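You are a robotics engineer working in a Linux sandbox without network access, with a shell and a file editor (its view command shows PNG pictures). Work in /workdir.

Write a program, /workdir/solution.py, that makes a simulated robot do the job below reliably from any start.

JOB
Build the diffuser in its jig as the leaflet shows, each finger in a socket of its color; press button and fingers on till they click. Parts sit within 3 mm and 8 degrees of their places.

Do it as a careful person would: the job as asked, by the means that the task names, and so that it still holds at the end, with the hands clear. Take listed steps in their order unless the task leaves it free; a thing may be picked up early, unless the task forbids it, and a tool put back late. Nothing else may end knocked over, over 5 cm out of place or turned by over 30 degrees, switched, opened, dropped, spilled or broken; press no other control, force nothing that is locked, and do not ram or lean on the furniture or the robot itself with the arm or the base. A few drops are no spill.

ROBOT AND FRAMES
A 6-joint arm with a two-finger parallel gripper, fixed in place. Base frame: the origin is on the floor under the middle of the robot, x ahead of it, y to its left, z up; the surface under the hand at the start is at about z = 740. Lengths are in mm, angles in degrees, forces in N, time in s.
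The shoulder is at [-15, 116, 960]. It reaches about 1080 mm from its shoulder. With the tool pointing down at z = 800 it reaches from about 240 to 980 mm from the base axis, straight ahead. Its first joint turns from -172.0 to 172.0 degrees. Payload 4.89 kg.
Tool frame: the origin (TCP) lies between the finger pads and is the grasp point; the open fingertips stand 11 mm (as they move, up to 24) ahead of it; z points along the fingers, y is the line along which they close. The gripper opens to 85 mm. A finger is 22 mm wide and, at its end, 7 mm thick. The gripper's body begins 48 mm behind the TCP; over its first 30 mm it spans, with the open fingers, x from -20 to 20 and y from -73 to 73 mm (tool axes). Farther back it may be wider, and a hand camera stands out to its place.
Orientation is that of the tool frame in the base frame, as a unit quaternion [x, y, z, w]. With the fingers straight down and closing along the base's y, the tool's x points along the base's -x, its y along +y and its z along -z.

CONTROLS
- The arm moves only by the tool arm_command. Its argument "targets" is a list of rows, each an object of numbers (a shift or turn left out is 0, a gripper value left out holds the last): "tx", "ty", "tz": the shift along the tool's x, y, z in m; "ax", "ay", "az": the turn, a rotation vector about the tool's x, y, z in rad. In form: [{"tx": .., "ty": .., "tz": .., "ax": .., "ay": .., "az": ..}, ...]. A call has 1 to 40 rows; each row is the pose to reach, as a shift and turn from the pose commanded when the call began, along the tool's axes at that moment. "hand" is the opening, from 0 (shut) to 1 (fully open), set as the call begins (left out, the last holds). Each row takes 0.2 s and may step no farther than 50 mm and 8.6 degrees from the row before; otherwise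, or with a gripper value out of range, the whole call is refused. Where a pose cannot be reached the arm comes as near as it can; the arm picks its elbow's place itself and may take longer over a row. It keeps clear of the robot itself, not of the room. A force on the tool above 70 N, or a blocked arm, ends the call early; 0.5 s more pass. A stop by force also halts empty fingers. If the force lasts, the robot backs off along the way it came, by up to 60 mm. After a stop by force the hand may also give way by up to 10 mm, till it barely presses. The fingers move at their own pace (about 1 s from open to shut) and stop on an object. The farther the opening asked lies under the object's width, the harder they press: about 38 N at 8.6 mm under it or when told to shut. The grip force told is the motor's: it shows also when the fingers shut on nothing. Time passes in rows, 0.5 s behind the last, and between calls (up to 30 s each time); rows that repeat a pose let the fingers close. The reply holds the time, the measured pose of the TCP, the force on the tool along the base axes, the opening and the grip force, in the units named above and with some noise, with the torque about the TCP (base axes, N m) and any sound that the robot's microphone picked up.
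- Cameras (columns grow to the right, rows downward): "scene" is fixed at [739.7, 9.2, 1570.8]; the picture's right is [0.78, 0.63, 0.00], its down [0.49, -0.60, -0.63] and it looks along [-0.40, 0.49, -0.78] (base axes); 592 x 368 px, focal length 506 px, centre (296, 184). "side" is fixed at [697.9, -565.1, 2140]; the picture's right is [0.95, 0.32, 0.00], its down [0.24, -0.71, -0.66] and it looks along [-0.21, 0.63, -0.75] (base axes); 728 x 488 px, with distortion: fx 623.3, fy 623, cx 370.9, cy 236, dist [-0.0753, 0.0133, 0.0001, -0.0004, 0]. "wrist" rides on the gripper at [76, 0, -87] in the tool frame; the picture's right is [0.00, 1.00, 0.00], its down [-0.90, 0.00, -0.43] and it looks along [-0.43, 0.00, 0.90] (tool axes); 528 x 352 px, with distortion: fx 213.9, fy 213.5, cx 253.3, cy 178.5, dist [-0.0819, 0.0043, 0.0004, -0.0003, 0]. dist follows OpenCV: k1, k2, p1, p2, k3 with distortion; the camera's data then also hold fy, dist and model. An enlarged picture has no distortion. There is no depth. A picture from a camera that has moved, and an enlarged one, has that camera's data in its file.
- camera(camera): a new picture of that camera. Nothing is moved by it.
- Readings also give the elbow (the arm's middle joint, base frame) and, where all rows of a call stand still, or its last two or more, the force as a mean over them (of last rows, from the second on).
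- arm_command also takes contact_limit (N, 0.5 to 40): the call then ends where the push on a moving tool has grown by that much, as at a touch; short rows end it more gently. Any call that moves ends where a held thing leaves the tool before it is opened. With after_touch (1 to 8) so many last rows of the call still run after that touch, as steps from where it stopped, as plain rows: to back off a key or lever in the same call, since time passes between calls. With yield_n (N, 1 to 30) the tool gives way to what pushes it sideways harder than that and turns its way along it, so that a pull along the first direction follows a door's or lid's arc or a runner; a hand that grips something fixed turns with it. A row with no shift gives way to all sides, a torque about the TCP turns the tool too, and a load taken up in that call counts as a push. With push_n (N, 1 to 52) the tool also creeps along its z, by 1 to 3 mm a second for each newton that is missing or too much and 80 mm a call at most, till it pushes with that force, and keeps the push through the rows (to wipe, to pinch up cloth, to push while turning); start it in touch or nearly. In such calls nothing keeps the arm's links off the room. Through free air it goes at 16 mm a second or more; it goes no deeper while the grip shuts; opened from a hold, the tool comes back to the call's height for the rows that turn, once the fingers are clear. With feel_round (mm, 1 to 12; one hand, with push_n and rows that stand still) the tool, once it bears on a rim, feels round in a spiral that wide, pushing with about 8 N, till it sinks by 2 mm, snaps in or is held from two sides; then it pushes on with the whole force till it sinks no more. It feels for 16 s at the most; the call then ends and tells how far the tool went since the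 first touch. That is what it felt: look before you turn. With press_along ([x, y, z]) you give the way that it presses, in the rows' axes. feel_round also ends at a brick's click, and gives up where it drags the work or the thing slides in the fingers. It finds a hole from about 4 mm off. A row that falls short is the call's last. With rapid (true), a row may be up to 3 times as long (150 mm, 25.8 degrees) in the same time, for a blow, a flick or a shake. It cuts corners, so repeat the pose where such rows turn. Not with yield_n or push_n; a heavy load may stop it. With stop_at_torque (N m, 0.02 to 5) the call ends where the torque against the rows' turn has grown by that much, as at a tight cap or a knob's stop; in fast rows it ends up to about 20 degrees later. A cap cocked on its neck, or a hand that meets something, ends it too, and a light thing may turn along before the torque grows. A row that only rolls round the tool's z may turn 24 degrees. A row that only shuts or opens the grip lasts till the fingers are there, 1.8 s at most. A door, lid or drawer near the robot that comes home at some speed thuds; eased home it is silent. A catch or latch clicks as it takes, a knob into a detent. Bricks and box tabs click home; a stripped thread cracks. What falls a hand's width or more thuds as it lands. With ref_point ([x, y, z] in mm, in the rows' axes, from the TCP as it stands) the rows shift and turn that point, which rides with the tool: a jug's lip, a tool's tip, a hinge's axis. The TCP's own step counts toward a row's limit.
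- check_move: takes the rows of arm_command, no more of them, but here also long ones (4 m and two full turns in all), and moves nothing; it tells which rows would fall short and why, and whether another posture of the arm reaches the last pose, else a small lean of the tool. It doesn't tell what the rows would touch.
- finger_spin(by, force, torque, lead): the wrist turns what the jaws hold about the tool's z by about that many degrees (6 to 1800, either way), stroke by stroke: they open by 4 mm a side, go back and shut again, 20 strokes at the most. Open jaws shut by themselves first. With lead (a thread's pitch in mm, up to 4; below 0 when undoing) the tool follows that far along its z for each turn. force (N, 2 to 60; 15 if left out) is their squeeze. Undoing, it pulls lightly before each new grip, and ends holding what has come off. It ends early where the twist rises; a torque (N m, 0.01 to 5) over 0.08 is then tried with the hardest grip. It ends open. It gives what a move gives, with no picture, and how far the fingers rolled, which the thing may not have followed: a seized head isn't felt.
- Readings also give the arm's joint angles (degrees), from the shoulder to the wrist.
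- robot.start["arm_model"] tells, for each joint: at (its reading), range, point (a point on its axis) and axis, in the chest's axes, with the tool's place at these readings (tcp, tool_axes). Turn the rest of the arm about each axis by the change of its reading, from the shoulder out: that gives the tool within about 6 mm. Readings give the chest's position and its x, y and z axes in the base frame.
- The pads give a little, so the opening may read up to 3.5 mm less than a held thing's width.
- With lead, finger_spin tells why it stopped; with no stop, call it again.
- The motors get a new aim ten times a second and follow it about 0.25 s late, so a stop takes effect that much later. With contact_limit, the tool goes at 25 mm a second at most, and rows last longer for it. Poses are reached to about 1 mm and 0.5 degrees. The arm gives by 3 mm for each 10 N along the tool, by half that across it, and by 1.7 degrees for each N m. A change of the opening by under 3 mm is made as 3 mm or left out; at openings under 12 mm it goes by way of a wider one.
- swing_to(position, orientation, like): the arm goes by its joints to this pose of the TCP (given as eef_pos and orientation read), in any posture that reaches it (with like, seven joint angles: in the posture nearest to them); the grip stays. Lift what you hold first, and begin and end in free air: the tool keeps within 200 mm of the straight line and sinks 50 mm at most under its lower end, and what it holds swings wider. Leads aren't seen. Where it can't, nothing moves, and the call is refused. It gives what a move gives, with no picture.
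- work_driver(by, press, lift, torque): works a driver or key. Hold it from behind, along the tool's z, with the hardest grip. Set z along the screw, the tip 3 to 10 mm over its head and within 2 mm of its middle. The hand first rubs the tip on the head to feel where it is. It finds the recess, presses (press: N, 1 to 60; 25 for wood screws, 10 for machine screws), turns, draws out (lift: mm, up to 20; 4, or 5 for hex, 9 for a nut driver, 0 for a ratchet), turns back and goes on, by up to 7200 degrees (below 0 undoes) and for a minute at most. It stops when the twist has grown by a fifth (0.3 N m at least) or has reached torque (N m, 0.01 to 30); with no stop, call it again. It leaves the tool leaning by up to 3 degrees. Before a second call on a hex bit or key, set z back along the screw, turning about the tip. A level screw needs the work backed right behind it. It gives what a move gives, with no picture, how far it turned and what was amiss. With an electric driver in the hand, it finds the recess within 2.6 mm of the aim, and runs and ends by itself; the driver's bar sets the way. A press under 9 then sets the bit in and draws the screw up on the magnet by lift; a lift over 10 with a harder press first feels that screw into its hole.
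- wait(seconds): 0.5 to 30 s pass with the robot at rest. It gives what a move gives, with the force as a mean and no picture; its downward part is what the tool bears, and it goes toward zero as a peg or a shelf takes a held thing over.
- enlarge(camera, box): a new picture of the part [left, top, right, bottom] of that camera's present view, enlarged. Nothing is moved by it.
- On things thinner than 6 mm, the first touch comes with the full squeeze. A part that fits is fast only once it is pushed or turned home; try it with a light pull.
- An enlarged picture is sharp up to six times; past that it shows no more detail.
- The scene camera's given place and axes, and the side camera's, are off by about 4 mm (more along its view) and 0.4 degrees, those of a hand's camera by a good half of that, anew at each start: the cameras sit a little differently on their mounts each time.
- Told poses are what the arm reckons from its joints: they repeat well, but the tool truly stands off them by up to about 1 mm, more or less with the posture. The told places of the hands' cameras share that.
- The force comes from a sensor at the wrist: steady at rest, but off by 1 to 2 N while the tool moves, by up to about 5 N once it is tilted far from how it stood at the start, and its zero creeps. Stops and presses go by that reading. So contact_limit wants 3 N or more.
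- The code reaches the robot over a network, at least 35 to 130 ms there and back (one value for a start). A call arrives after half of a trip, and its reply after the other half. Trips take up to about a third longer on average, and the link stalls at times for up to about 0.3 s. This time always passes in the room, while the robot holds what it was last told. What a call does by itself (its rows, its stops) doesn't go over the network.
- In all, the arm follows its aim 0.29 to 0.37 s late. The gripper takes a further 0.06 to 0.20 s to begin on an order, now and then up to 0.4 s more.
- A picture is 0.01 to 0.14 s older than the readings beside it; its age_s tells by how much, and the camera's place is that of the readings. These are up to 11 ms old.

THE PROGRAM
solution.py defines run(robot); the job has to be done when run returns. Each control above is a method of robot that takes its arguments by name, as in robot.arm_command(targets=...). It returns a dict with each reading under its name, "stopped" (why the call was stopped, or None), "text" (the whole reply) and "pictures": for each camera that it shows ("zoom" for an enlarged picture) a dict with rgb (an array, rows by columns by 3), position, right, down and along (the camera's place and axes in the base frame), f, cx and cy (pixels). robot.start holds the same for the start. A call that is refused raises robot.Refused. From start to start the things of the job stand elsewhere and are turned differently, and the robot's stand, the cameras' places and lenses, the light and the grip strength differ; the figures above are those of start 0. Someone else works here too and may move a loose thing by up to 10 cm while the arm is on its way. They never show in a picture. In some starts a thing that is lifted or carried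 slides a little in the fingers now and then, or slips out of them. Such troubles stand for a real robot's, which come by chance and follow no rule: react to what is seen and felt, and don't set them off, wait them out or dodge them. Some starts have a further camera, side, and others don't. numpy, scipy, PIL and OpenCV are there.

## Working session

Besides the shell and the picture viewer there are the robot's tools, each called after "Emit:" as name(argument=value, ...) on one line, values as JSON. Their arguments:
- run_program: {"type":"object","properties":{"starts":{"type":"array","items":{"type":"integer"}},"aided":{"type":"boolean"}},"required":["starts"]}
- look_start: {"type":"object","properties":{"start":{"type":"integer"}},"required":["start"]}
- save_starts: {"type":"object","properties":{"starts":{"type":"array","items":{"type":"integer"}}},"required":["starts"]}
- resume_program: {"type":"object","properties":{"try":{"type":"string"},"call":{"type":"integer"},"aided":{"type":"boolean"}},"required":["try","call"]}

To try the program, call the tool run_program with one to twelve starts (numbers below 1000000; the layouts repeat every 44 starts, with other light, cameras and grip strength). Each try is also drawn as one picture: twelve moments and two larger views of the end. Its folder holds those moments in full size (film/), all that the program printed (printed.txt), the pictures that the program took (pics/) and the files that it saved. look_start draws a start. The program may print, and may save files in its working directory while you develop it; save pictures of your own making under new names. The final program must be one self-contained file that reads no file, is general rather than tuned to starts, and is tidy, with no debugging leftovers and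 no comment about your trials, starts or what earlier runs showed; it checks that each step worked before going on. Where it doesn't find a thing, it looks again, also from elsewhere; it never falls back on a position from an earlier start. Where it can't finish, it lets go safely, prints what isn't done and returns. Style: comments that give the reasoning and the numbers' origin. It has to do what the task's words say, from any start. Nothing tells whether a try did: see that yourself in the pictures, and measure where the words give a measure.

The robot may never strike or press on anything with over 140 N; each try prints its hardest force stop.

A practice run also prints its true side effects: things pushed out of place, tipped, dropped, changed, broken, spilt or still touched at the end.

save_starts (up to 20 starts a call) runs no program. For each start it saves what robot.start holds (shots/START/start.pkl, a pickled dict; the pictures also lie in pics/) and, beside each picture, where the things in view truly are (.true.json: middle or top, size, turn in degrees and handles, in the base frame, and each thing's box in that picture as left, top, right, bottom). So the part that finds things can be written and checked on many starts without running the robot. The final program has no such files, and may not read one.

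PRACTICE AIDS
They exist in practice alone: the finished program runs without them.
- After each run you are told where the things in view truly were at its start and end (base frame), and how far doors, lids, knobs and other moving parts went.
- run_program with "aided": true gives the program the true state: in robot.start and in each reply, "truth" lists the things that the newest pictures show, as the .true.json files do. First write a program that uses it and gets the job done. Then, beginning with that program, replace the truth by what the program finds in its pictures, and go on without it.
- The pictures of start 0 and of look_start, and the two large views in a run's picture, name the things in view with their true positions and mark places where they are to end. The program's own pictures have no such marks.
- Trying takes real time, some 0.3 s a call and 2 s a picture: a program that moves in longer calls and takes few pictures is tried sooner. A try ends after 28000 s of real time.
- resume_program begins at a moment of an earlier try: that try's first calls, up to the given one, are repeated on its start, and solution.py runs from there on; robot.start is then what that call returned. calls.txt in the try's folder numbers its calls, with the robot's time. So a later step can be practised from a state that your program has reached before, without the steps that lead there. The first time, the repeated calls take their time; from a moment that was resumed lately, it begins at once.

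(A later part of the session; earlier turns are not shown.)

View /workdir/dev/m.png

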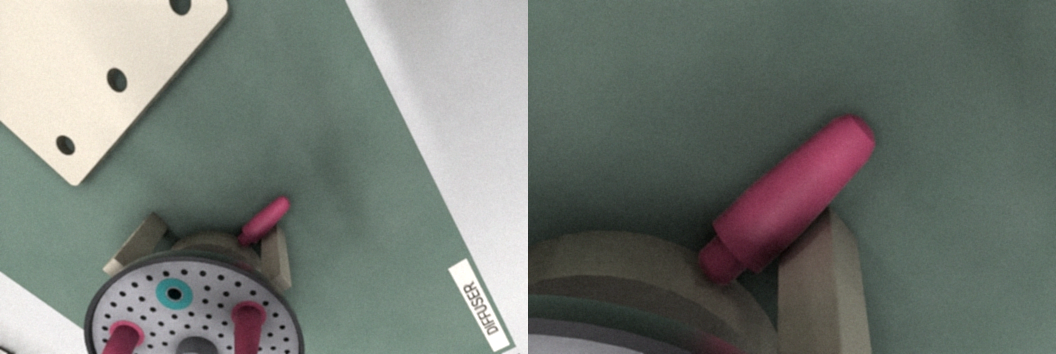

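```bash
cd /workdir/dev; ls; wc -l src/*; cat mk.sh; cat src/10_head.py
```

```text
al.pkl
base.py
dbg.py
drop.py
drops.py
e1.py
e2.py
e3.py
ed.py
fix7.npy
g1.py
g2.py
g3.py
lg
load.py
m.png
m1.png
m2.png
mk.sh
mont.py
src
src_v1
stats.py
t.py
t1.py
t10.py
t11.py
t12.py
t13.py
t14.py
t15.py
t16.py
t17.py
t18.py
t19.py
t2.py
t3.py
t4.py
t5.py
t6.py
t7.py
t8.py
t9.py
tile.py
vis.py
w2.py
wrap.py
x1.py
  102 src/10_head.py
  329 src/20_vision.py
  144 src/25_spotting.py
  209 src/30_arm.py
  231 src/40_bench.py
  240 src/50_planner.py
   85 src/60_eyes.py
  269 src/70_worker.py
  271 src/80_job.py
 1880 total
#!/bin/sh
cd /workdir/dev; cat src/*.py $1 > ../solution.py; cd /tmp; python3 -m pyflakes /workdir/solution.py 2>/dev/null | head; python3 -c "exec(open('/workdir/solution.py').read())"; date
"""Builds the hair-dryer diffuser in its jig.

The leaflet's order is: bowl (it stands in the jig), air baffle over the post,
face plate, centre button, three long pink fingers, three short teal fingers.

The hand's camera does the measuring; it is first calibrated on the six holes
of the finger rack. Fingers lie on the bench but go in upright, so each one is
taken with a leaning hand, swung upright, stood in the rack, and taken again
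from above for a straight push into its socket.

Lengths are in mm, angles in degrees, forces in N. Sizes of parts and of the
station were measured in calibrated close-ups; sizes of the hand come from its
description and from photographs of it.
"""
import contextlib
import copy
import itertools
from dataclasses import dataclass, replace
from functools import cached_property, lru_cache, partial

import cv2
import numpy as np
from scipy import ndimage
from scipy.optimize import least_squares
from scipy.spatial.transform import Rotation

UP = np.array([0.0, 0.0, 1.0])
NOMINAL_TABLE = 740.0       # from the task; refined by the calibration

# Heights are over the bench top.
RACK_TOP, RACK_HALF, RACK_HOLE = 12.0, np.array([41.0, 66.0]), 5.3
RACK_HOLES = np.array([(x, y, RACK_TOP) for y in (-50, 0, 50) for x in (25, -25)])
RIM_TOP, RIM_RADIUS, RIM_INSIDE, POST_TOP = 92.0, 61.4, 58.6, 112.0
PLATE_FACE, PLATE_RADIUS, SOCKET_CIRCLE, SOCKET_RING = 8.0, 58.5, 40.0, 9.4
PEG, FINGER_RADIUS = 8.0, 7.0
# Height of each part's underside when it is home.
SEAT = {"baffle": 56.5, "plate": 79.0, "button": 101.5}
FACE_HOME = SEAT["plate"] + PLATE_FACE

# Outlines as (height, radius). A finger's heights count from its shoulder.
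FINGER_PEG = {"pink": [(-8, 3.1), (-6.5, 4.4), (0, 4.4)],
              "teal": [(-8, 2.1), (-6.5, 3.4), (0, 3.4)]}
FINGER_BODY = {"pink": [(0, 6.9), (12, 6.9), (24, 5.9), (34, 4.7), (35.6, 3.1)],
               "teal": [(0, 6.9), (11.5, 6.9), (18, 5.7), (23.7, 4.1), (24.7, 2.6)]}
BUTTON_BODY = [(0, 10.8), (13.5, 11), (16.3, 9), (17.4, 0.5)]
# The long finger rests on its taper, tip down; the short one lies level.
FINGER_DIP = {"pink": 5.0, "teal": 0.0}
FINGER_TOP = {colour: body[-1][0] for colour, body in FINGER_BODY.items()}
FINGERS = ("pink", "teal")
ORDER = ("baffle", "plate", "button") + FINGERS
# Height of the middle of each part, peg included.
MIDDLE = {"baffle": 12.5, "plate": 11.0, "button": 8.7, **{c: (FINGER_TOP[c] - PEG) / 2 for c in FINGERS}}
# What the pads close on in an upright part: its width, how low they may go (3 to 4 mm
# over the flange or floor), and the height of its middle.
HUB = {"baffle": (16, 7.0, 14.0), "plate": (24, 11.0, 16.0), "button": (22, 3.5, 9.0),
       "pink": (14, 3.0, 8.0), "teal": (14, 3.0, 8.0)}
# Things as obstacles: tubes about their axis, as (bottom, top, inner radius, outer radius).
# The bowl is a cone on a collar, so it overhangs the bench.
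SOLIDS = {"bowl": [(0, 45, 0, 41), (45, 55, 0, 49), (55, 65, 0, 56), (65, SEAT["plate"], 0, RIM_RADIUS),
                   (65, RIM_TOP, RIM_INSIDE, RIM_RADIUS), (0, POST_TOP, 0, 4)],
          "baffle": [(0, 3, 0, 24), (3, 25, 0, 8)],
          "plate": [(0, PLATE_FACE, 0, PLATE_RADIUS), (PLATE_FACE, 22, 0, 12)],
          "button": [(0, 17.4, 0, 11)],
          **{c: [(-PEG, 0, 0, FINGER_PEG[c][-1][1]), (0, FINGER_TOP[c], 0, FINGER_RADIUS)] for c in FINGERS}}
NAMES = {"baffle": "air baffle", "plate": "face plate", "button": "centre button",
         "pink": "long finger", "teal": "short finger"}


class Setback(Exception):
    """A step did not work out; it may be tried again."""


class GiveUp(Exception):
    """The job cannot be finished."""


def heading(angle):
    return np.array([np.cos(np.radians(angle)), np.sin(np.radians(angle)), 0.0])


def bearing(vector):
    return float(np.degrees(np.arctan2(vector[1], vector[0])))


def wrap(angle, period=360.0):
    return (angle + period / 2) % period - period / 2


def norm(vectors):
    return np.linalg.norm(vectors, axis=-1)


def angle_between(a, b):
    return float(np.degrees(np.arctan2(norm(np.cross(a, b)), a @ b)))


def turn(degrees):
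    return Rotation.from_rotvec(np.radians(degrees)).as_matrix()


def level(point, z):
    return np.array([point[0], point[1], z], float)
```

```bash
cd /workdir/dev; cat src/50_planner.py
```

```text
# ------------------------------------------------------------ planning poses

WRIST_RADIUS = 68.0
# Room that is ample, that will just do, and that is kept while travelling fast.
AMPLE, SCANT, TRAVEL = 7.0, 2.5, 14.0
# A TCP this high over the bench takes any part over the built diffuser.
CRUISE = 180.0
HOVER = 14.0        # free height under pads or part before a careful descent
RELEASE = 7.0       # the pads give by up to 3.5 mm, so this much more frees a part
# The lean for taking a lying finger; the other 50 degrees are swung out at the rack.
# More would bring the camera down on the bench.
UPEND = -40.0


@dataclass(eq=False)
class Grip:
    """A tool pose at a part, the opening to come with, and the widths it may close to."""
    pose: Pose
    opening: float
    widths: list
    shifting: bool = False      # good only for laying the part elsewhere
    hover: Pose = None          # where the hand comes from and goes back to


class Planner:
    """Chooses poses and routes that are in reach and clear of everything known."""

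    def __init__(self, linkage, bench):
        self.linkage, self.bench = linkage, bench
        self.tried = []         # grips that have failed since the last good one

    def pose(self, point, yaw, tilt=0.0):
        """With the yaw unwrapped into the last joint's range."""
        home = self.linkage.homeward(point)
        return Pose(np.array(point, float), home + wrap(yaw - home), tilt)

    # -- room

    def margin(self, pose, opening, load=None, ignore=None):
        """The room round hand, wrist and load (in tool coordinates); -inf if out of reach."""
        wrist = self.linkage.wrist(pose)
        if wrist is None:
            return -np.inf
        pads, rest = (pose.place(points) for points in hand_points(round(opening)))
        # The pads work 1 mm over a floor on purpose, so only what stands beside them counts.
        points = [rest, pads + AMPLE / 2 * UP]
        if load is not None:
            points.append(pose.place(solid_points(load)))
        return min(self.bench.room(np.concatenate(points), ignore), rest[:, 2].min() - self.bench.table + AMPLE / 2,
                   self.bench.room(wrist, ignore) - WRIST_RADIUS, wrist[:, 2].min() - self.bench.table - WRIST_RADIUS)

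    def raised(self, pose, z):
        """pose lifted to z. Reach shrinks with height, so it is drawn in where it has to be."""
        inward = level(self.linkage.base - pose.p, 0)
        for pull in range(0, 61, 6):
            lifted = pose.at(level(pose.p, max(pose.p[2], z)) + pull * inward / norm(inward))
            if self.linkage.wrist(lifted) is not None:
                break
        return lifted

    def way_up(self, pose, hover):
        yield pose
        yield from pose.line_to(hover, 15)
        yield from hover.line_to(self.raised(hover, self.bench.table + CRUISE), 20)

    def way_margin(self, poses, opening, needed, load=None, ignore=None):
        """The least room at any of the poses; it ends early where that is under what is needed."""
        least = np.inf
        for pose in poses:
            least = min(least, self.margin(pose, opening, load, ignore))
            if least < needed:
                break
        return least

    def working_margin(self, pose, opening, needed, ignore=None):
        """The room at a pose and on the way up from it."""
        return self.way_margin(self.way_up(pose, pose.shifted(45 * UP)), opening, needed, ignore=ignore)

    @staticmethod
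    def choose(options, margin_of, least=SCANT, ample=AMPLE):
        """The first option with ample room, else the roomiest that will do, else None."""
        best = None
        for option in options:
            margin = margin_of(option, least)
            if margin >= ample:
                return option
            if margin >= least:
                best, least = option, margin + 0.5
        return best

    def route(self, start, goal, opening, load=None):
        """Corners of the lowest clear way: up, across and down, else by way of easier reach."""
        def inward(pose):
            spoke = level(pose.p - self.linkage.base, 0)
            return Pose(pose.p - spoke * max(0.0, 1 - 700 / norm(spoke)), pose.yaw)

        def can_lift(pose, lifted):     # every pose was chosen with room straight above it
            return norm((lifted.p - pose.p)[:2]) < 1 or self.way_margin(pose.line_to(lifted, 15), opening, 0, load) > 0

        for detour in (False, True):
            for height in self.bench.table + np.arange(60, 331, 30):
                first, last = self.raised(start, height), self.raised(goal, height)
                corners = [first] + [inward(first), inward(last)] * detour + [last]
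                across = [pose for a, b in zip([first] + corners, corners) for pose in a.line_to(b, 20, 6)]
                if (self.way_margin(across[::-1], opening, TRAVEL, load) >= TRAVEL
                        and can_lift(start, first) and can_lift(goal, last)):
                    return corners + [goal]
        return None

    # -- looking

    def gaze(self, target, distance, yaw, tilt=0.0, aim=0.15):
        """The pose that has target before the camera; aim 0.15 is the middle of its free view."""
        pose = self.pose(target, yaw, tilt)
        return self.pose(target - pose.R @ (CAMERA_AT + distance * np.array([-aim, 0, 1]) / np.hypot(aim, 1)), yaw, tilt)

    def lookout(self, target, distance, radius, opening, yaw, load=None, other_eye=None):
        """A pose to see a patch from as steeply as may be, past the jig, with little turning from yaw.

        For depth, the line of sight is kept 25 degrees or more from that of the other eye.
        """
        patch = target + lathe([(0, radius)])[::6]
        options = []
        for turned, tilt, farther in itertools.product(range(-165, 166, 15), range(-40, 31, 10), (0, 40)):
            pose = self.gaze(target, distance + farther, yaw + turned, tilt)
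            eye = pose.place(CAMERA_AT)
            if other_eye is None or angle_between(eye - target, other_eye - target) > 25:
                hidden = 0 if self.bench.on_jig(target) else self.bench.behind_jig(eye, patch).mean()
                options.append((300 * hidden + max(angle_between(eye - target, UP), 9) + 0.3 * abs(tilt)
                                + 0.1 * abs(pose.yaw - yaw) + 0.2 * farther, pose))
        return next((pose for _, pose in sorted(options, key=lambda option: option[0])
                     if self.margin(pose, opening, load) >= TRAVEL and self.working_margin(pose, opening, 0) > 0), None)

    # -- gripping

    def upright_grips(self, part):
        """Round the hub of a standing part, with the pads' middle line crossing its axis."""
        width, low, middle = HUB[part.kind]
        for tilt in (0, -7, 7, -14, 14, -24, 24):
            ahead = (low + tip_drop(width, tilt) - middle) / np.cos(np.radians(tilt))
            for turned in sorted(range(-165, 166, 15), key=abs):
                pose = self.pose(part.p, self.linkage.homeward(part.p) + turned, tilt)
                yield Grip(pose.at(part.place(middle * UP) - ahead * pose.R[:, 2]), width + 11, [width])

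    def floor_pose(self, point, floor, yaw, tilt):
        """The pads' low corner 1 mm over the floor, and point in the middle of what they cover."""
        sine, cosine = abs(np.sin(np.radians(tilt))), np.cos(np.radians(tilt))
        rise = point[2] - floor - 1
        inset = min(PAD_HALF, rise / max(2 * sine, 1e-6))
        on_pad = np.array([-np.sign(tilt) * (PAD_HALF - inset), 0, tip_lead(14) - (rise - inset * sine) / cosine])
        pose = self.pose(point, yaw, tilt)
        return pose.at(point - pose.R @ on_pad)

    def upending_grips(self, finger):
        """Leaning over the tip. The pads cover the thick end and leave 5 mm of peg free below them."""
        pose = self.floor_pose(finger.place(13 * UP), floor_under(finger), bearing(finger.axis),
                               UPEND - 0.4 * FINGER_DIP[finger.kind])
        return [Grip(pose, opening, [14]) for opening in (25, 21)]

    def shifting_grips(self, finger, askews, tilts, shifts):
        """Grips on a finger in any pose. Taken askew it turns into line; at 90 degrees it is held by its ends."""
        points, length = solid_points(finger), PEG + FINGER_TOP[finger.kind]
        floors = [floor for floor in self.bench.table + np.array([0, RACK_TOP, FACE_HOME])
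                  if 4 < finger.middle[2] - floor < 25]
        low = level(finger.middle, min(finger.place(np.outer((-PEG, length - PEG), UP))[:, 2]) - 1)     # both ends need cover
        for askew, tilt, side, (shift, spare), floor in itertools.product(askews, tilts, (0, 180), shifts, floors):
            yaw = bearing(finger.axis) + side + askew
            if abs(tilt) < 20 or not shift:     # a leaning pad has only its corner at the finger's height
                yield Grip(self.floor_pose(low + shift * heading(yaw), floor, yaw, tilt),
                           np.ptp(points @ heading(yaw + 90)) + spare, [14, length], shifting=True)

    def approaches(self, grips, part):
        """Each grip from straight above; beside the bowl, which overhangs, also from aslant."""
        top = solid_points(part)[:, 2].max()
        for grip in grips:
            pose = grip.pose
            if any(norm(pose.p - old.p) < 4 and norm(pose.R - old.R).max() < 0.15 for old in self.tried):
                continue
            rise = top + HOVER - (pose.p[2] - tip_drop(14, pose.tilt))
            yield replace(grip, hover=pose.shifted(rise * UP))
            if pose.tilt and norm((part.p - self.bench.bowl.p)[:2]) < 110:
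                back = np.sign(pose.tilt) * np.tan(np.radians(max(abs(pose.tilt), 35))) * heading(pose.yaw)
                yield replace(grip, hover=pose.shifted(rise * (UP - back)))

    def grip_margin(self, part, grip, needed):
        """The hand's room, in and out. The part only has to come free; it may brush what it lay against."""
        margin = self.way_margin(self.way_up(grip.pose, grip.hover), grip.opening, needed, ignore=part)
        if margin < needed:
            return margin
        load = solid_points(part.seen_from(grip.pose))
        at_rest, *lifted = (self.bench.room(pose.place(load), part) for pose in self.way_up(grip.pose, grip.hover))
        return margin if min(lifted) > min(at_rest, 0) - 2 else -np.inf

    def choose_grip(self, part):
        """The most useful grip that there is room for, or None. Each kind has its least room."""
        kinds = [(self.upright_grips(part), SCANT)] * bool(part.upright)
        if part.kind in FINGERS:
            if lies_flat(part):
                kinds.append((self.upending_grips(part), 5.0))
            tilts, shifts = (0, -6, 6, -13, 13, -22, 22, -32, 32), ((0, 10), (0, 7), (6, 7), (-6, 7))
            kinds.append((self.shifting_grips(part, (0, 90, 18, -18, 35, -35), tilts, shifts), SCANT))
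            # In a tight corner: more lean, more shift, less to spare, and at last any angle.
            tilts, shifts = tilts + (-42, 42, 52), [(shift, 5) for shift in (0, 6, -6, 12, -12)]
            kinds += [(self.shifting_grips(part, askews, tilts, shifts), 0.5)
                      for askews in ((0, 90, 15, -15, 30, -30), (83, -83, 45, -45, 60, -60, 72, -72))]
        chosen = (self.choose(self.approaches(grips, part), partial(self.grip_margin, part), least)
                  for grips, least in kinds)
        return next(filter(None, chosen), None)

    # -- placing

    def holding(self, held, point, yaw, tilt):
        """The pose that brings a held part's origin to point."""
        pose = self.pose(point, yaw, tilt)
        return pose.at(point - pose.R @ held.p)

    def free_spots(self, part):
        """Open places on the bench before the jig, the most central first."""
        spots = [self.bench.station.place(np.array([x, y, 0.0])) for x in range(-160, 161, 40)
                 for y in range(-130, -331, -40)]
        need = 40 + SOLIDS[part.kind][0][3]
        return sorted((spot for spot in spots if self.bench.room(spot[None] + 5 * UP) > need),
                      key=lambda spot: norm(spot - self.bench.station.place(np.array([0, -210.0, 0]))))


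def upright_tilt(held):
    """The hand's tilt at which a held part stands upright."""
    return float(np.degrees(np.arctan2(held.axis[0], -held.axis[2])))


def between_pads(held, width):
    """A part as the closing pads leave it: centred, and a finger in line with them."""
    if held.kind in FINGERS and width > 20:     # held by its ends
        return held
    axis = held.axis * [1, 0, 1] / np.hypot(held.axis[0], held.axis[2])
    side = np.array([0.0, 1.0, 0.0])
    R = held.R if held.kind == "plate" else np.c_[np.cross(side, axis), side, axis]
    return Thing(held.kind, held.middle * [1, 0, 1] - MIDDLE[held.kind] * R[:, 2], R)
```

```bash
cd /workdir/dev; cat src/70_worker.py
```

```text
# ------------------------------------------------ moving, looking, handling

# How far a held part's pose may have changed, along and about its own axes. The pads fix y.
# It slides downward between them, which in a hand that swings may be along x as well.
HELD_UPRIGHT, HELD_LEANING = (0.5, 0.3, 4, 0.3, 3, 0.1), (2.5, 0.3, 3, 0.3, 4, 0.1)
HELD_PLATE = (1.5, 1.5, 3, 4, 4, 4)
TOUCH = 5.0         # N; the moving force reading is off by up to 2
# Places in the station's frame from which the bench is searched: all round the jig; then
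# in between and farther out, under the bowl between the jig's legs, and on the bowl.
SURVEY = [(0, 115, 0), (150, 50, 0), (150, -190, 0), (-110, -190, 0), (-130, 50, 0)]
NOOKS = [(0, -300, 0), (0, -110, 0), (-170, -60, 0), (-80, 120, 0), (80, 120, 0), (280, -40, 0), (280, -280, 0),
         (50, -50, 0), (50, 50, 0), (-50, 50, 0), (-50, -50, 0), (0, 0, FACE_HOME)]


class Worker:
    """The basic skills. Each raises Setback where it did not work."""

    def __init__(self, robot):
        self.robot = robot
        self.arm = Arm(robot)
        self.eyes = Eyes(robot, self.arm)
        self.bench = self.planner = None
        self.held = None        # the part in the hand, in tool coordinates
        self.grip = None        # how it was taken
        self.lost_at = None     # where to look first for a part that went astray

    # -- moving

    def travel(self, goal):
        if goal is None:
            raise Setback("no pose with enough room")
        corners = self.planner.route(self.arm.pose, goal, self.arm.opening, self.held)
        if corners is None:
            raise Setback("no clear way there")
        poses, last = [], self.arm.pose
        for corner in corners:
            if norm(corner.p - last.p) + abs(corner.yaw - last.yaw) + abs(corner.tilt - last.tilt) > 0.5:
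                # The arm lags by 0.3 s, so it waits at each corner rather than cut it.
                poses += last.line_to(corner, 35 if self.held else 45) + [corner] * 2
                last = corner
        arrived = self.arm.send(poses + [goal])
        self.check_grip()
        if not arrived:
            raise Setback("the arm did not get where it was sent")

    def check_grip(self):
        if self.held and self.arm.width < self.arm.opening - 4:
            lost, self.held = self.held.carried_by(self.arm.tool), None
            self.lost_at = level(lost.p, self.bench.floor_at(lost.p))
            self.arm.set_hand(self.arm.opening)     # until it opens, the robot stops every move
            self.arm.slide(self.arm.pose.p + HOVER * UP)
            raise Setback(f"the {NAMES[lost.kind]} slipped out of the hand")

    # -- looking

    def find_station(self):
        """Finds the rack in the first pictures, or else by a look round from above."""
        views = [View(self.robot.start["pictures"][name], white=self.eyes.white)
                 for name in ("wrist", "scene", "side") if name in self.robot.start["pictures"]]
        for view in itertools.chain(views, self.look_round()):
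            rack = spot_rack(view, NOMINAL_TABLE, self.arm.linkage.base)
            if rack and self.calibrate(rack):
                return
        raise GiveUp("the station was not found")

    def look_round(self):
        base = self.arm.linkage.base
        first = bearing(self.arm.p - base)
        self.arm.slide(level(self.arm.p, NOMINAL_TABLE + 340), 45)
        for turned in (0, 25, 50, 25, 0, -25, -50):
            point = level(base + 560 * heading(first + turned), NOMINAL_TABLE + 340)
            goal = Pose(point, self.arm.linkage.homeward(point))
            self.arm.send(self.arm.pose.line_to(goal) + [goal] * 2)
            yield self.eyes.whole()

    def calibrate(self, rack):
        """Looks at the rack from three sides, near and far, and aslant for the depth."""
        self.bench = Bench(rack)
        self.planner = Planner(self.arm.linkage, self.bench)
        home, sightings = self.arm.linkage.homeward(rack.p), []
        for turned, tilt, distance in ((0, 0, 300), (90, 0, 300), (90, 0, 185), (90, -25, 220),
                                       (0, -30, 220), (0, 0, 190), (-90, 0, 185), (-90, 0, 300)):
            pose = self.planner.gaze(rack.p + RACK_TOP * UP, distance, home + turned, tilt)
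            if not self.planner.route(self.arm.pose, pose, self.arm.opening):
                continue
            self.travel(pose)
            view = self.eyes.patch(rack.p + RACK_TOP * UP, 80 if sightings else 125)
            if not sightings:
                rack = spot_rack(view, rack.p[2], self.arm.linkage.base)
                if rack is None:
                    return False
                self.eyes.balance(view, rack)
            sightings.append((view, self.eyes.sight_holes(view, rack)))
        if sum(len(sighted) >= 3 for _, sighted in sightings) < 5:
            return False
        rack, miss = self.eyes.calibrate(sightings, rack)
        self.bench = self.planner.bench = Bench(rack)
        return miss < 0.6

    def look_at(self, target, distance, radius, yaw=None, other_eye=None):
        yaw = self.arm.pose.yaw if yaw is None else yaw
        self.travel(self.planner.lookout(target, distance, radius, self.arm.opening, yaw, self.held, other_eye))

    def find_leaflet(self):
        behind = self.bench.station.place(np.array([0.0, LEAFLET_FOOT, 0.0]))
        self.look_at(behind, 340, 20, self.arm.linkage.homeward(behind))
        self.bench.find_leaflet(self.eyes.patch(self.bench.station.place(np.array([0.0, 185.0, 0.0])), 165))

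    def look_into_bowl(self, yaw=None):
        """Brings what is known of the jig up to date. Gives the picture."""
        bench, kind = self.bench, self.bench.next_kind()
        self.look_at(bench.bowl.p + RIM_TOP * UP, 190, 50, yaw)
        view = self.eyes.close_up(Thing("plate", bench.bowl.p + RIM_TOP * UP, np.eye(3)))
        bench.update_jig(view)
        if kind in ON_POST and not bench.known(kind):
            bench.add(bench.spot_on_post(view, kind))
        return view

    def scan(self, centre, radius):
        """Brings the list of loose parts up to date round a point."""
        self.bench.update(self.eyes.patch(centre, radius), centre, 1.3 * radius)

    def survey(self, place):
        """A wide look round a place. One that cannot be got at is left to the looks beside it."""
        with contextlib.suppress(Setback):
            if self.bench.on_jig(place):
                self.look_into_bowl()
            else:
                self.look_at(place, 340, 20, self.arm.linkage.homeward(place))
                self.scan(place, 210)

    def search(self, kind):
        """Looks from place to place till all parts of a kind are accounted for."""
        bench, near, self.lost_at = self.bench, self.lost_at, None
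        places = list(bench.station.place(np.array(SURVEY + NOOKS)))
        if near is not None:
            places = sorted([near] + places, key=lambda place: norm((place - near)[:2]))
        for place in places:
            self.survey(place)
            if len(bench.known(kind)) >= bench.missing(kind):
                return
        if not bench.known(kind):
            raise Setback(f"no {NAMES[kind]} was found")

    def locate(self, kind, effort=lambda part: 0):
        """A fresh, exact pose of a loose part; someone may have moved it since it was last seen."""
        bench = self.bench
        for _ in range(6):
            if self.lost_at is not None or not bench.known(kind):
                self.search(kind)
            target = min(bench.known(kind), key=effort).middle
            if bench.on_jig(target):
                self.look_into_bowl()
            else:
                self.look_at(level(target, bench.table), 250, 50 if kind == "plate" else 24)
                self.scan(level(target, bench.table), 130)
            part = min(bench.known(kind), key=lambda part: norm(part.middle - target), default=None)
            exact = part and norm((part.middle - target)[:2]) < 25 and self.measure(part)
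            if exact:
                return exact
        raise Setback(f"no {NAMES[kind]} was recognised from close by")

    def measure(self, part):
        """The exact pose of a loose part that is before the camera, or None if it is no such part."""
        bench, view = self.bench, self.eyes.close_up(part, 12)
        guesses = [part] if part.upright else [part, end_for_end(part)]
        exact = max((track([view], guess, resting_freedom(guess)) for guess in guesses), key=lambda fit: fit.match)
        enough = 0.6
        if part.kind in FINGERS and (exact.match < 0.85 or not bench.rests_plainly(exact)):
            exact = self.study(part, view, exact)
            enough = 0.3 if bench.socket_under(exact) else 0.5      # its own socket's ring takes half its outline
        bench.loose.remove(part)
        if exact.match < enough:
            bench.mirages.append(part)
            return None
        bench.loose.append(exact)
        return exact

    def study(self, rough, view, plain):
        """A finger's pose from two sides, for one that may lean on something; plain is the one view's answer."""
        self.look_at(rough.middle, 200, 15, other_eye=view.p)
        others = [solid_points(part) for part in self.bench.known(rough.kind) if part is not rough]
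        views = [picture.without(others + self.bench.colours_on_jig([rough.kind]), 1.5)
                 for picture in (view, self.eyes.close_up(rough, 20))]
        plain = track(views, plain, resting_freedom(plain))
        free = [track(views, guess, FREE) for guess in [plain] + fingers_from_silhouettes(views, rough)]
        # A freer fit always matches a little better.
        return max([plain] + free, key=lambda fit: fit.match + 0.1 * (fit is plain))

    def see_in_hand(self):
        """Measures how the part sits in the fingers now."""
        tool = self.arm.tool
        expected = self.held.carried_by(tool)
        view = self.eyes.close_up(expected)
        swung = abs(self.arm.pose.tilt - self.grip.pose.tilt) > 20
        freedom = HELD_PLATE if expected.kind == "plate" else HELD_LEANING if swung else HELD_UPRIGHT
        near, far = (track([view], expected, freedom, spans) for spans in ((1.5, 0.8, 0.6), (6, 3, 1.5, 0.8, 0.6)))
        seen = far if far.match > near.match + 0.1 else near
        # A small change is as likely the picture's error as a real one.
        if seen.match > 0.5 and (norm(seen.p - expected.p) > 1.0 or angle_between(seen.axis, expected.axis) > 3):
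            self.held = seen.seen_from(tool)

    # -- handling

    def pick(self, part):
        arm, grip = self.arm, self.planner.choose_grip(part)
        if grip is None:
            self.planner.tried.clear()
            raise Setback(f"there is no room to take the {NAMES[part.kind]}")
        self.planner.tried.append(grip.pose)
        arm.set_hand(grip.opening)
        self.travel(grip.hover)
        there = track([self.eyes.close_up(part)], part, resting_freedom(part), (2.0, 1.0, 0.8))
        if there.match < 0.35 or norm(there.middle - part.middle) > 3:
            raise Setback(f"the {NAMES[part.kind]} is no longer where it was")
        # The pads may come down on a sheet of card beside the part; they still reach under its middle then.
        if arm.feel(grip.pose.p, TOUCH) and arm.p[2] > grip.pose.p[2] + 3.5:
            arm.slide(grip.hover.p)
            raise Setback(f"the hand touched something on its way to the {NAMES[part.kind]}")
        arm.centre_on(grip.pose.p)
        arm.set_hand(0)
        if not any(-4 < arm.width - width < 2.5 for width in grip.widths):      # on nothing, or wedged askew
            arm.set_hand(grip.opening)
            arm.slide(grip.hover.p)
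            raise Setback(f"the fingers did not close on the {NAMES[part.kind]}")
        self.bench.loose.remove(part)
        self.planner.tried.clear()
        self.held, self.grip = between_pads(part.seen_from(arm.tool), arm.width), grip
        arm.slide(grip.hover.p, 8)
        self.check_grip()

    def let_go(self, rise):
        """Opens just enough to come free, and draws straight up."""
        self.held = None
        self.arm.set_hand(self.arm.opening + RELEASE)
        self.arm.slide(self.arm.pose.p + rise * UP)

    def set_aside(self):
        """Puts the held part down in the open, as it lay; a finger so that it can be upended."""
        planner, table, tilt = self.planner, self.bench.table, self.grip.pose.tilt
        as_taken = self.held.carried_by(self.grip.pose.at(np.zeros(3)))
        height = max(-solid_points(as_taken)[:, 2].min(), tip_drop(14, tilt))
        lies = as_taken.kind in FINGERS and not as_taken.upright

        def laid(pose):
            part = self.held.carried_by(pose)
            return lying_finger(part.kind, part.p, bearing(part.axis), table) if lies else part

        def margin(pose, needed):
            room = planner.working_margin(pose, self.arm.opening + RELEASE, needed)
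            if not lies or room < needed:
                return room
            # It may roll a little, so the next grip is given 6 mm to spare.
            return min(room, planner.working_margin(planner.upending_grips(laid(pose))[0].pose, 25, needed + 6) - 6)

        poses = (planner.pose(level(spot, table + height), self.arm.pose.yaw + turned, tilt)
                 for spot in planner.free_spots(self.held) for turned in sorted(range(-180, 180, 20), key=abs))
        # With its tip toward the robot a finger is easiest to upend.
        pose = planner.choose((pose for pose in poses if not lies
                               or abs(wrap(bearing(laid(pose).axis) - self.arm.linkage.homeward(pose.p))) < 50), margin)
        if pose is None:
            raise GiveUp("there is no free place on the bench")
        self.travel(pose.shifted(22 * UP))
        self.arm.feel(pose.p - 6 * UP, TOUCH - 1, 3)
        self.check_grip()
        self.bench.loose.append(laid(pose))
        self.let_go(45)
```

```bash
cd /workdir/dev; cat src/80_job.py
```

```text
# ------------------------------------------------------------------ the job

PRESS = 26.0        # N; button and fingers click home at under 20
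# Where to try next if a part meets the rim of its hole, in the hand's axes: along the pads
# first, since they fix the other direction. The chamfers take in 1.5 mm to each side.
TRIALS = [(0, 0), (2, 0), (-2, 0), (0, 2), (0, -2), (4, 0), (-4, 0)]
# A peg that stops this far under the rim is in its hole; the chamfer alone gives 1.5 mm.
PEG_IN = 2.8


class Job(Worker):
    """The leaflet's steps."""

    def build(self):
        self.persist(self.find_station)
        self.persist(self.find_leaflet)
        for place in self.bench.station.place(np.array(SURVEY)):
            self.survey(place)
        self.persist(self.look_into_bowl)
        while kind := self.bench.next_kind():
            self.persist(self.fit_finger if kind in FINGERS else self.fit_on_post, kind)
            print(f"{NAMES[kind]} fitted")
        self.persist(self.inspect)

    def persist(self, step, *arguments):
        for _ in range(10):
            try:
                self.put_back()
                return step(*arguments)
            except Setback as setback:
                print(f"trying again: {setback}")
                if self.bench:
                    self.bench.mirages.clear()      # what was passed over gets a second look
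        raise GiveUp("a step failed ten times")

    def put_back(self):
        """Frees the hand: a finger that was taken upright goes into the rack, all else on the bench."""
        if self.held and self.held.kind in FINGERS and not self.grip.shifting and abs(upright_tilt(self.held)) < 20:
            with contextlib.suppress(Setback):
                self.stand_in_rack()
        if self.held:
            self.set_aside()

    def withdraw(self):
        self.put_back()
        front = self.bench.station.place(np.array([0.0, -230.0, 280.0]))
        self.travel(self.planner.pose(front, self.arm.pose.yaw))

    def undone(self):
        """The names of the parts that are not fitted."""
        return [NAMES[kind] for kind in ORDER for _ in range(self.bench.missing(kind) if self.bench else 1)]

    # -- mating

    def mate(self, point, yaws, entry, depth, aside=None):
        """Lowers the held part, upright, toward point till it is so deep in its mate.

        yaws gives the hand's possible headings. The rim is met entry mm over point. A part
        may have slid in the pads unseen, so after a miss the height of the rim is felt on
        the bare top, aside from the hole.
        """
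        def plan():
            poses = (self.planner.holding(self.held, point, yaw, upright_tilt(self.held)) for yaw in yaws())
            pose = self.planner.choose(poses, lambda pose, needed: self.planner.working_margin(
                pose.shifted(PEG * UP), self.arm.opening + RELEASE, needed, self.bench.bowl if entry > 30 else None))
            if pose is None:
                raise Setback(f"there is no room to fit the {NAMES[self.held.kind]}")
            return pose

        # From 30 mm up the camera sees a finger clear of its socket's ring, which has the same colour.
        self.travel(plan().shifted((entry + 30) * UP))
        self.see_in_hand()
        pose = plan()
        if angle_between(self.held.carried_by(pose).axis, UP) > 5:
            raise Setback(f"the {NAMES[self.held.kind]} has turned in the fingers")
        shifts = [along * heading(pose.yaw) + across * heading(pose.yaw + 90) for along, across in TRIALS]
        if aside is not None:
            shifts[1:1] = [aside, shifts[0]]
        rim = pose.p[2] + entry
        for shift in shifts:
            stop = self.touch_down(pose.shifted(shift), rim + PEG)
            if shift is aside:
                rim = stop
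            elif stop < rim - depth:
                return
            self.arm.slide(level(self.arm.pose.p, max(rim, stop) + PEG + 3))
        self.arm.slide(self.arm.pose.p + HOVER * UP)
        raise Setback(f"the {NAMES[self.held.kind]} did not go in")

    def touch_down(self, aim, height):
        """From a height over aim down to a light touch. Gives the height of the stop."""
        arm, ready = self.arm, aim.at(level(aim.p, height))
        arm.send(arm.pose.line_to(ready, 8) + [ready] * 2)
        arm.centre_on(aim.p)
        self.check_grip()
        arm.feel(level(arm.pose.p, aim.p[2] - 10), TOUCH, 2)
        self.check_grip()
        return arm.p[2]

    def press(self):
        """Presses on in steps of about 5 N till it clicks, and takes the load off again."""
        arm, start = self.arm, self.arm.pose.p
        for depth in np.arange(2.5, 23, 2.5):
            if arm.clicked or arm.force[2] > PRESS:
                break
            arm.slide(start - depth * UP, 1.3)
            self.check_grip()
        arm.slide(level(start, arm.p[2]), 3)

    def press_home(self, home):
        """Presses on a part's top with the shut fingertips, where the pads' friction was not enough."""
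        arm, top = self.arm, home.place((SOLIDS[home.kind][-1][1] + tip_lead(0)) * UP)
        arm.set_hand(0)
        yaws = self.yaws_near_home(bearing(home.p - self.bench.bowl.p) + np.arange(0, 360, 90))
        self.bench.loose = [part for part in self.bench.loose if norm(part.p - home.p) > 10]
        pose = self.planner.choose((self.planner.pose(top, yaw) for yaw in yaws),
                                   lambda pose, needed: self.planner.working_margin(pose, 0, needed))
        self.travel(pose and pose.shifted(30 * UP))
        arm.clicked = False
        if abs(self.touch_down(pose, top[2] + HOVER) - top[2]) < 5:
            self.press()
        is_down = abs(arm.p[2] - top[2]) < 3.5
        arm.slide(arm.pose.p + 30 * UP)
        if not (arm.clicked or is_down):
            raise Setback(f"the {NAMES[home.kind]} does not click home")

    def true_up(self):
        """Turns the plate back to its heading by the finger that has just clicked in.

        The bowl turns easily in the jig, so every finger can leave it a degree or two off.
        """
        arm, centre = self.arm, self.bench.fitted("plate")[0].p
        spoke = self.held.carried_by(arm.tool).p - centre
        error = np.clip(wrap(bearing(spoke) - bearing(self.bench.home("plate").R[:, 0]), 60), -5, 5)
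        if abs(error) > 1.5:
            goal = Pose(centre + turn(-error * UP) @ (arm.pose.p - centre), arm.pose.yaw - error, arm.pose.tilt)
            arm.send(arm.pose.line_to(goal, 1) + [goal] * 2)

    def yaws_near_home(self, angles):
        home = self.arm.linkage.homeward(self.bench.bowl.p)
        return sorted(angles, key=lambda angle: abs(wrap(angle - home)))

    # -- checking

    def confirm(self, home):
        """Counts a part as fitted only once it is seen at its place."""
        self.bench.built.append(home)       # the hand has to keep off it already
        try:
            view = self.look_into_bowl()
            if home.kind in FINGERS:
                there = socket_filled(view, self.bench.built[-1])
            else:
                seen = track([view], home, ON_POST[home.kind])
                there = seen.match > 0.4 and sits_at(seen, home)
            if not there:
                raise Setback(f"the {NAMES[home.kind]} is not at its place")
        except Setback:
            self.lost_at = self.bench.built.pop().p
            raise

    def inspect(self):
        view, bench = self.look_into_bowl(), self.bench
        whole = all(socket_filled(view, bench.socket(index)) for index in range(6))
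        if not (whole and sits_at(bench.fitted("plate")[0], bench.home("plate"))):
            raise GiveUp("the finished diffuser does not look like the leaflet's")

    # -- the steps

    def fit_on_post(self, kind):
        """Baffle, plate and button are all taken by the hub and lowered over the post."""
        part, arm = self.locate(kind), self.arm
        home, entry = self.bench.home(kind), POST_TOP - SEAT[kind]

        def yaws():
            if kind != "plate":
                return self.yaws_near_home(arm.linkage.homeward(home.p) + np.arange(0, 360, 30))
            first = arm.pose.yaw + bearing(home.R[:, 0]) - bearing(self.held.carried_by(arm.pose).R[:, 0])
            return self.yaws_near_home(first + np.arange(0, 360, 120))

        arm.clicked = False
        if sits_at(part, home):
            self.bench.loose.remove(part)
        else:
            self.pick(part)
            self.mate(home.p, yaws, entry, max(entry - 10, 4))
            if kind == "button":
                self.press()
            self.let_go(entry + 20)
        self.lost_at = home.p
        if kind == "button" and not arm.clicked:
            self.press_home(home)
        self.lost_at = None
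        self.confirm(home)

    def fit_finger(self, colour):
        """Takes a finger through as many stages as it needs: into the open, the rack, a socket."""
        def effort(finger):
            """One that is on the plate or the rack is in the others' way."""
            grip = self.planner.choose_grip(finger)
            return grip is None, -self.bench.floor_at(finger.middle), bool(grip and grip.shifting)

        for _ in range(6):
            finger = self.locate(colour, effort)
            if socket := self.bench.socket_under(finger):
                self.press_home(socket)
                return self.confirm(socket)
            self.pick(finger)
            if self.grip.shifting:
                self.set_aside()
            elif abs(upright_tilt(self.held)) > 3:
                self.stand_in_rack()
            else:
                return self.plug_in()
        raise Setback("the finger would not stand in the rack")

    def stand_in_rack(self):
        """A leaning pad's corner meets the rack first; the finger drops the last 3 mm by itself."""
        bench, planner, colour, tilt = self.bench, self.planner, self.held.kind, upright_tilt(self.held)
        holes = [hole for hole in bench.holes
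                 if all(distance_to(part, hole) > 30 for part in bench.loose if part.middle[2] > hole[2])]
        options = ((hole, self.arm.pose.yaw + turned) for turned in sorted(range(-180, 180, 15), key=abs) for hole in holes)
        best = planner.choose(options, lambda option, needed: planner.working_margin(
            planner.holding(self.held, option[0] + 14 * UP, option[1], tilt), self.arm.opening + RELEASE, needed),
            SCANT + 6, AMPLE + 6)
        if best is None:
            raise Setback("there is no room at the rack")
        hole, yaw = best
        inward = level(bench.rack.p - hole, 0)
        self.mate(hole, lambda: [yaw], PEG, PEG_IN, 14 * inward / norm(inward))
        bench.loose.append(Thing(colour, hole, np.eye(3)))
        self.let_go(45)

    def plug_in(self):
        """The pads close along the circle of sockets, where they pass between the neighbours."""
        bench, arm, colour = self.bench, self.arm, self.held.kind

        def next_socket():
            """Where something lies on the plate, the socket farthest from it."""
            socket = max(bench.open_sockets(colour),
                         key=lambda socket: min([50] + [distance_to(part, socket.p) for part in bench.loose]))
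            outward = bearing(socket.p - bench.bowl.p)
            return socket, outward, self.yaws_near_home([outward, outward + 180])

        self.look_into_bowl(self.planner.pose(bench.bowl.p, next_socket()[2][0]).yaw)
        socket, outward, yaws = next_socket()
        arm.clicked = False
        self.mate(socket.p, lambda: yaws, PEG, PEG_IN, 10 * heading(outward))
        self.press()
        if arm.clicked:
            self.true_up()
        self.let_go(45)
        self.lost_at = socket.p
        if not arm.clicked:
            self.press_home(socket)
        self.lost_at = None
        self.confirm(socket)


def run(robot):
    job = Job(robot)
    try:
        job.build()
    except (Setback, GiveUp, robot.Refused) as reason:
        print(f"Stopped: {reason}. Not fitted: {', '.join(job.undone()) or 'nothing'}.")
    try:
        if job.bench:
            job.withdraw()
    except (Setback, GiveUp, robot.Refused) as reason:
        print(f"Could not withdraw: {reason}.")
```

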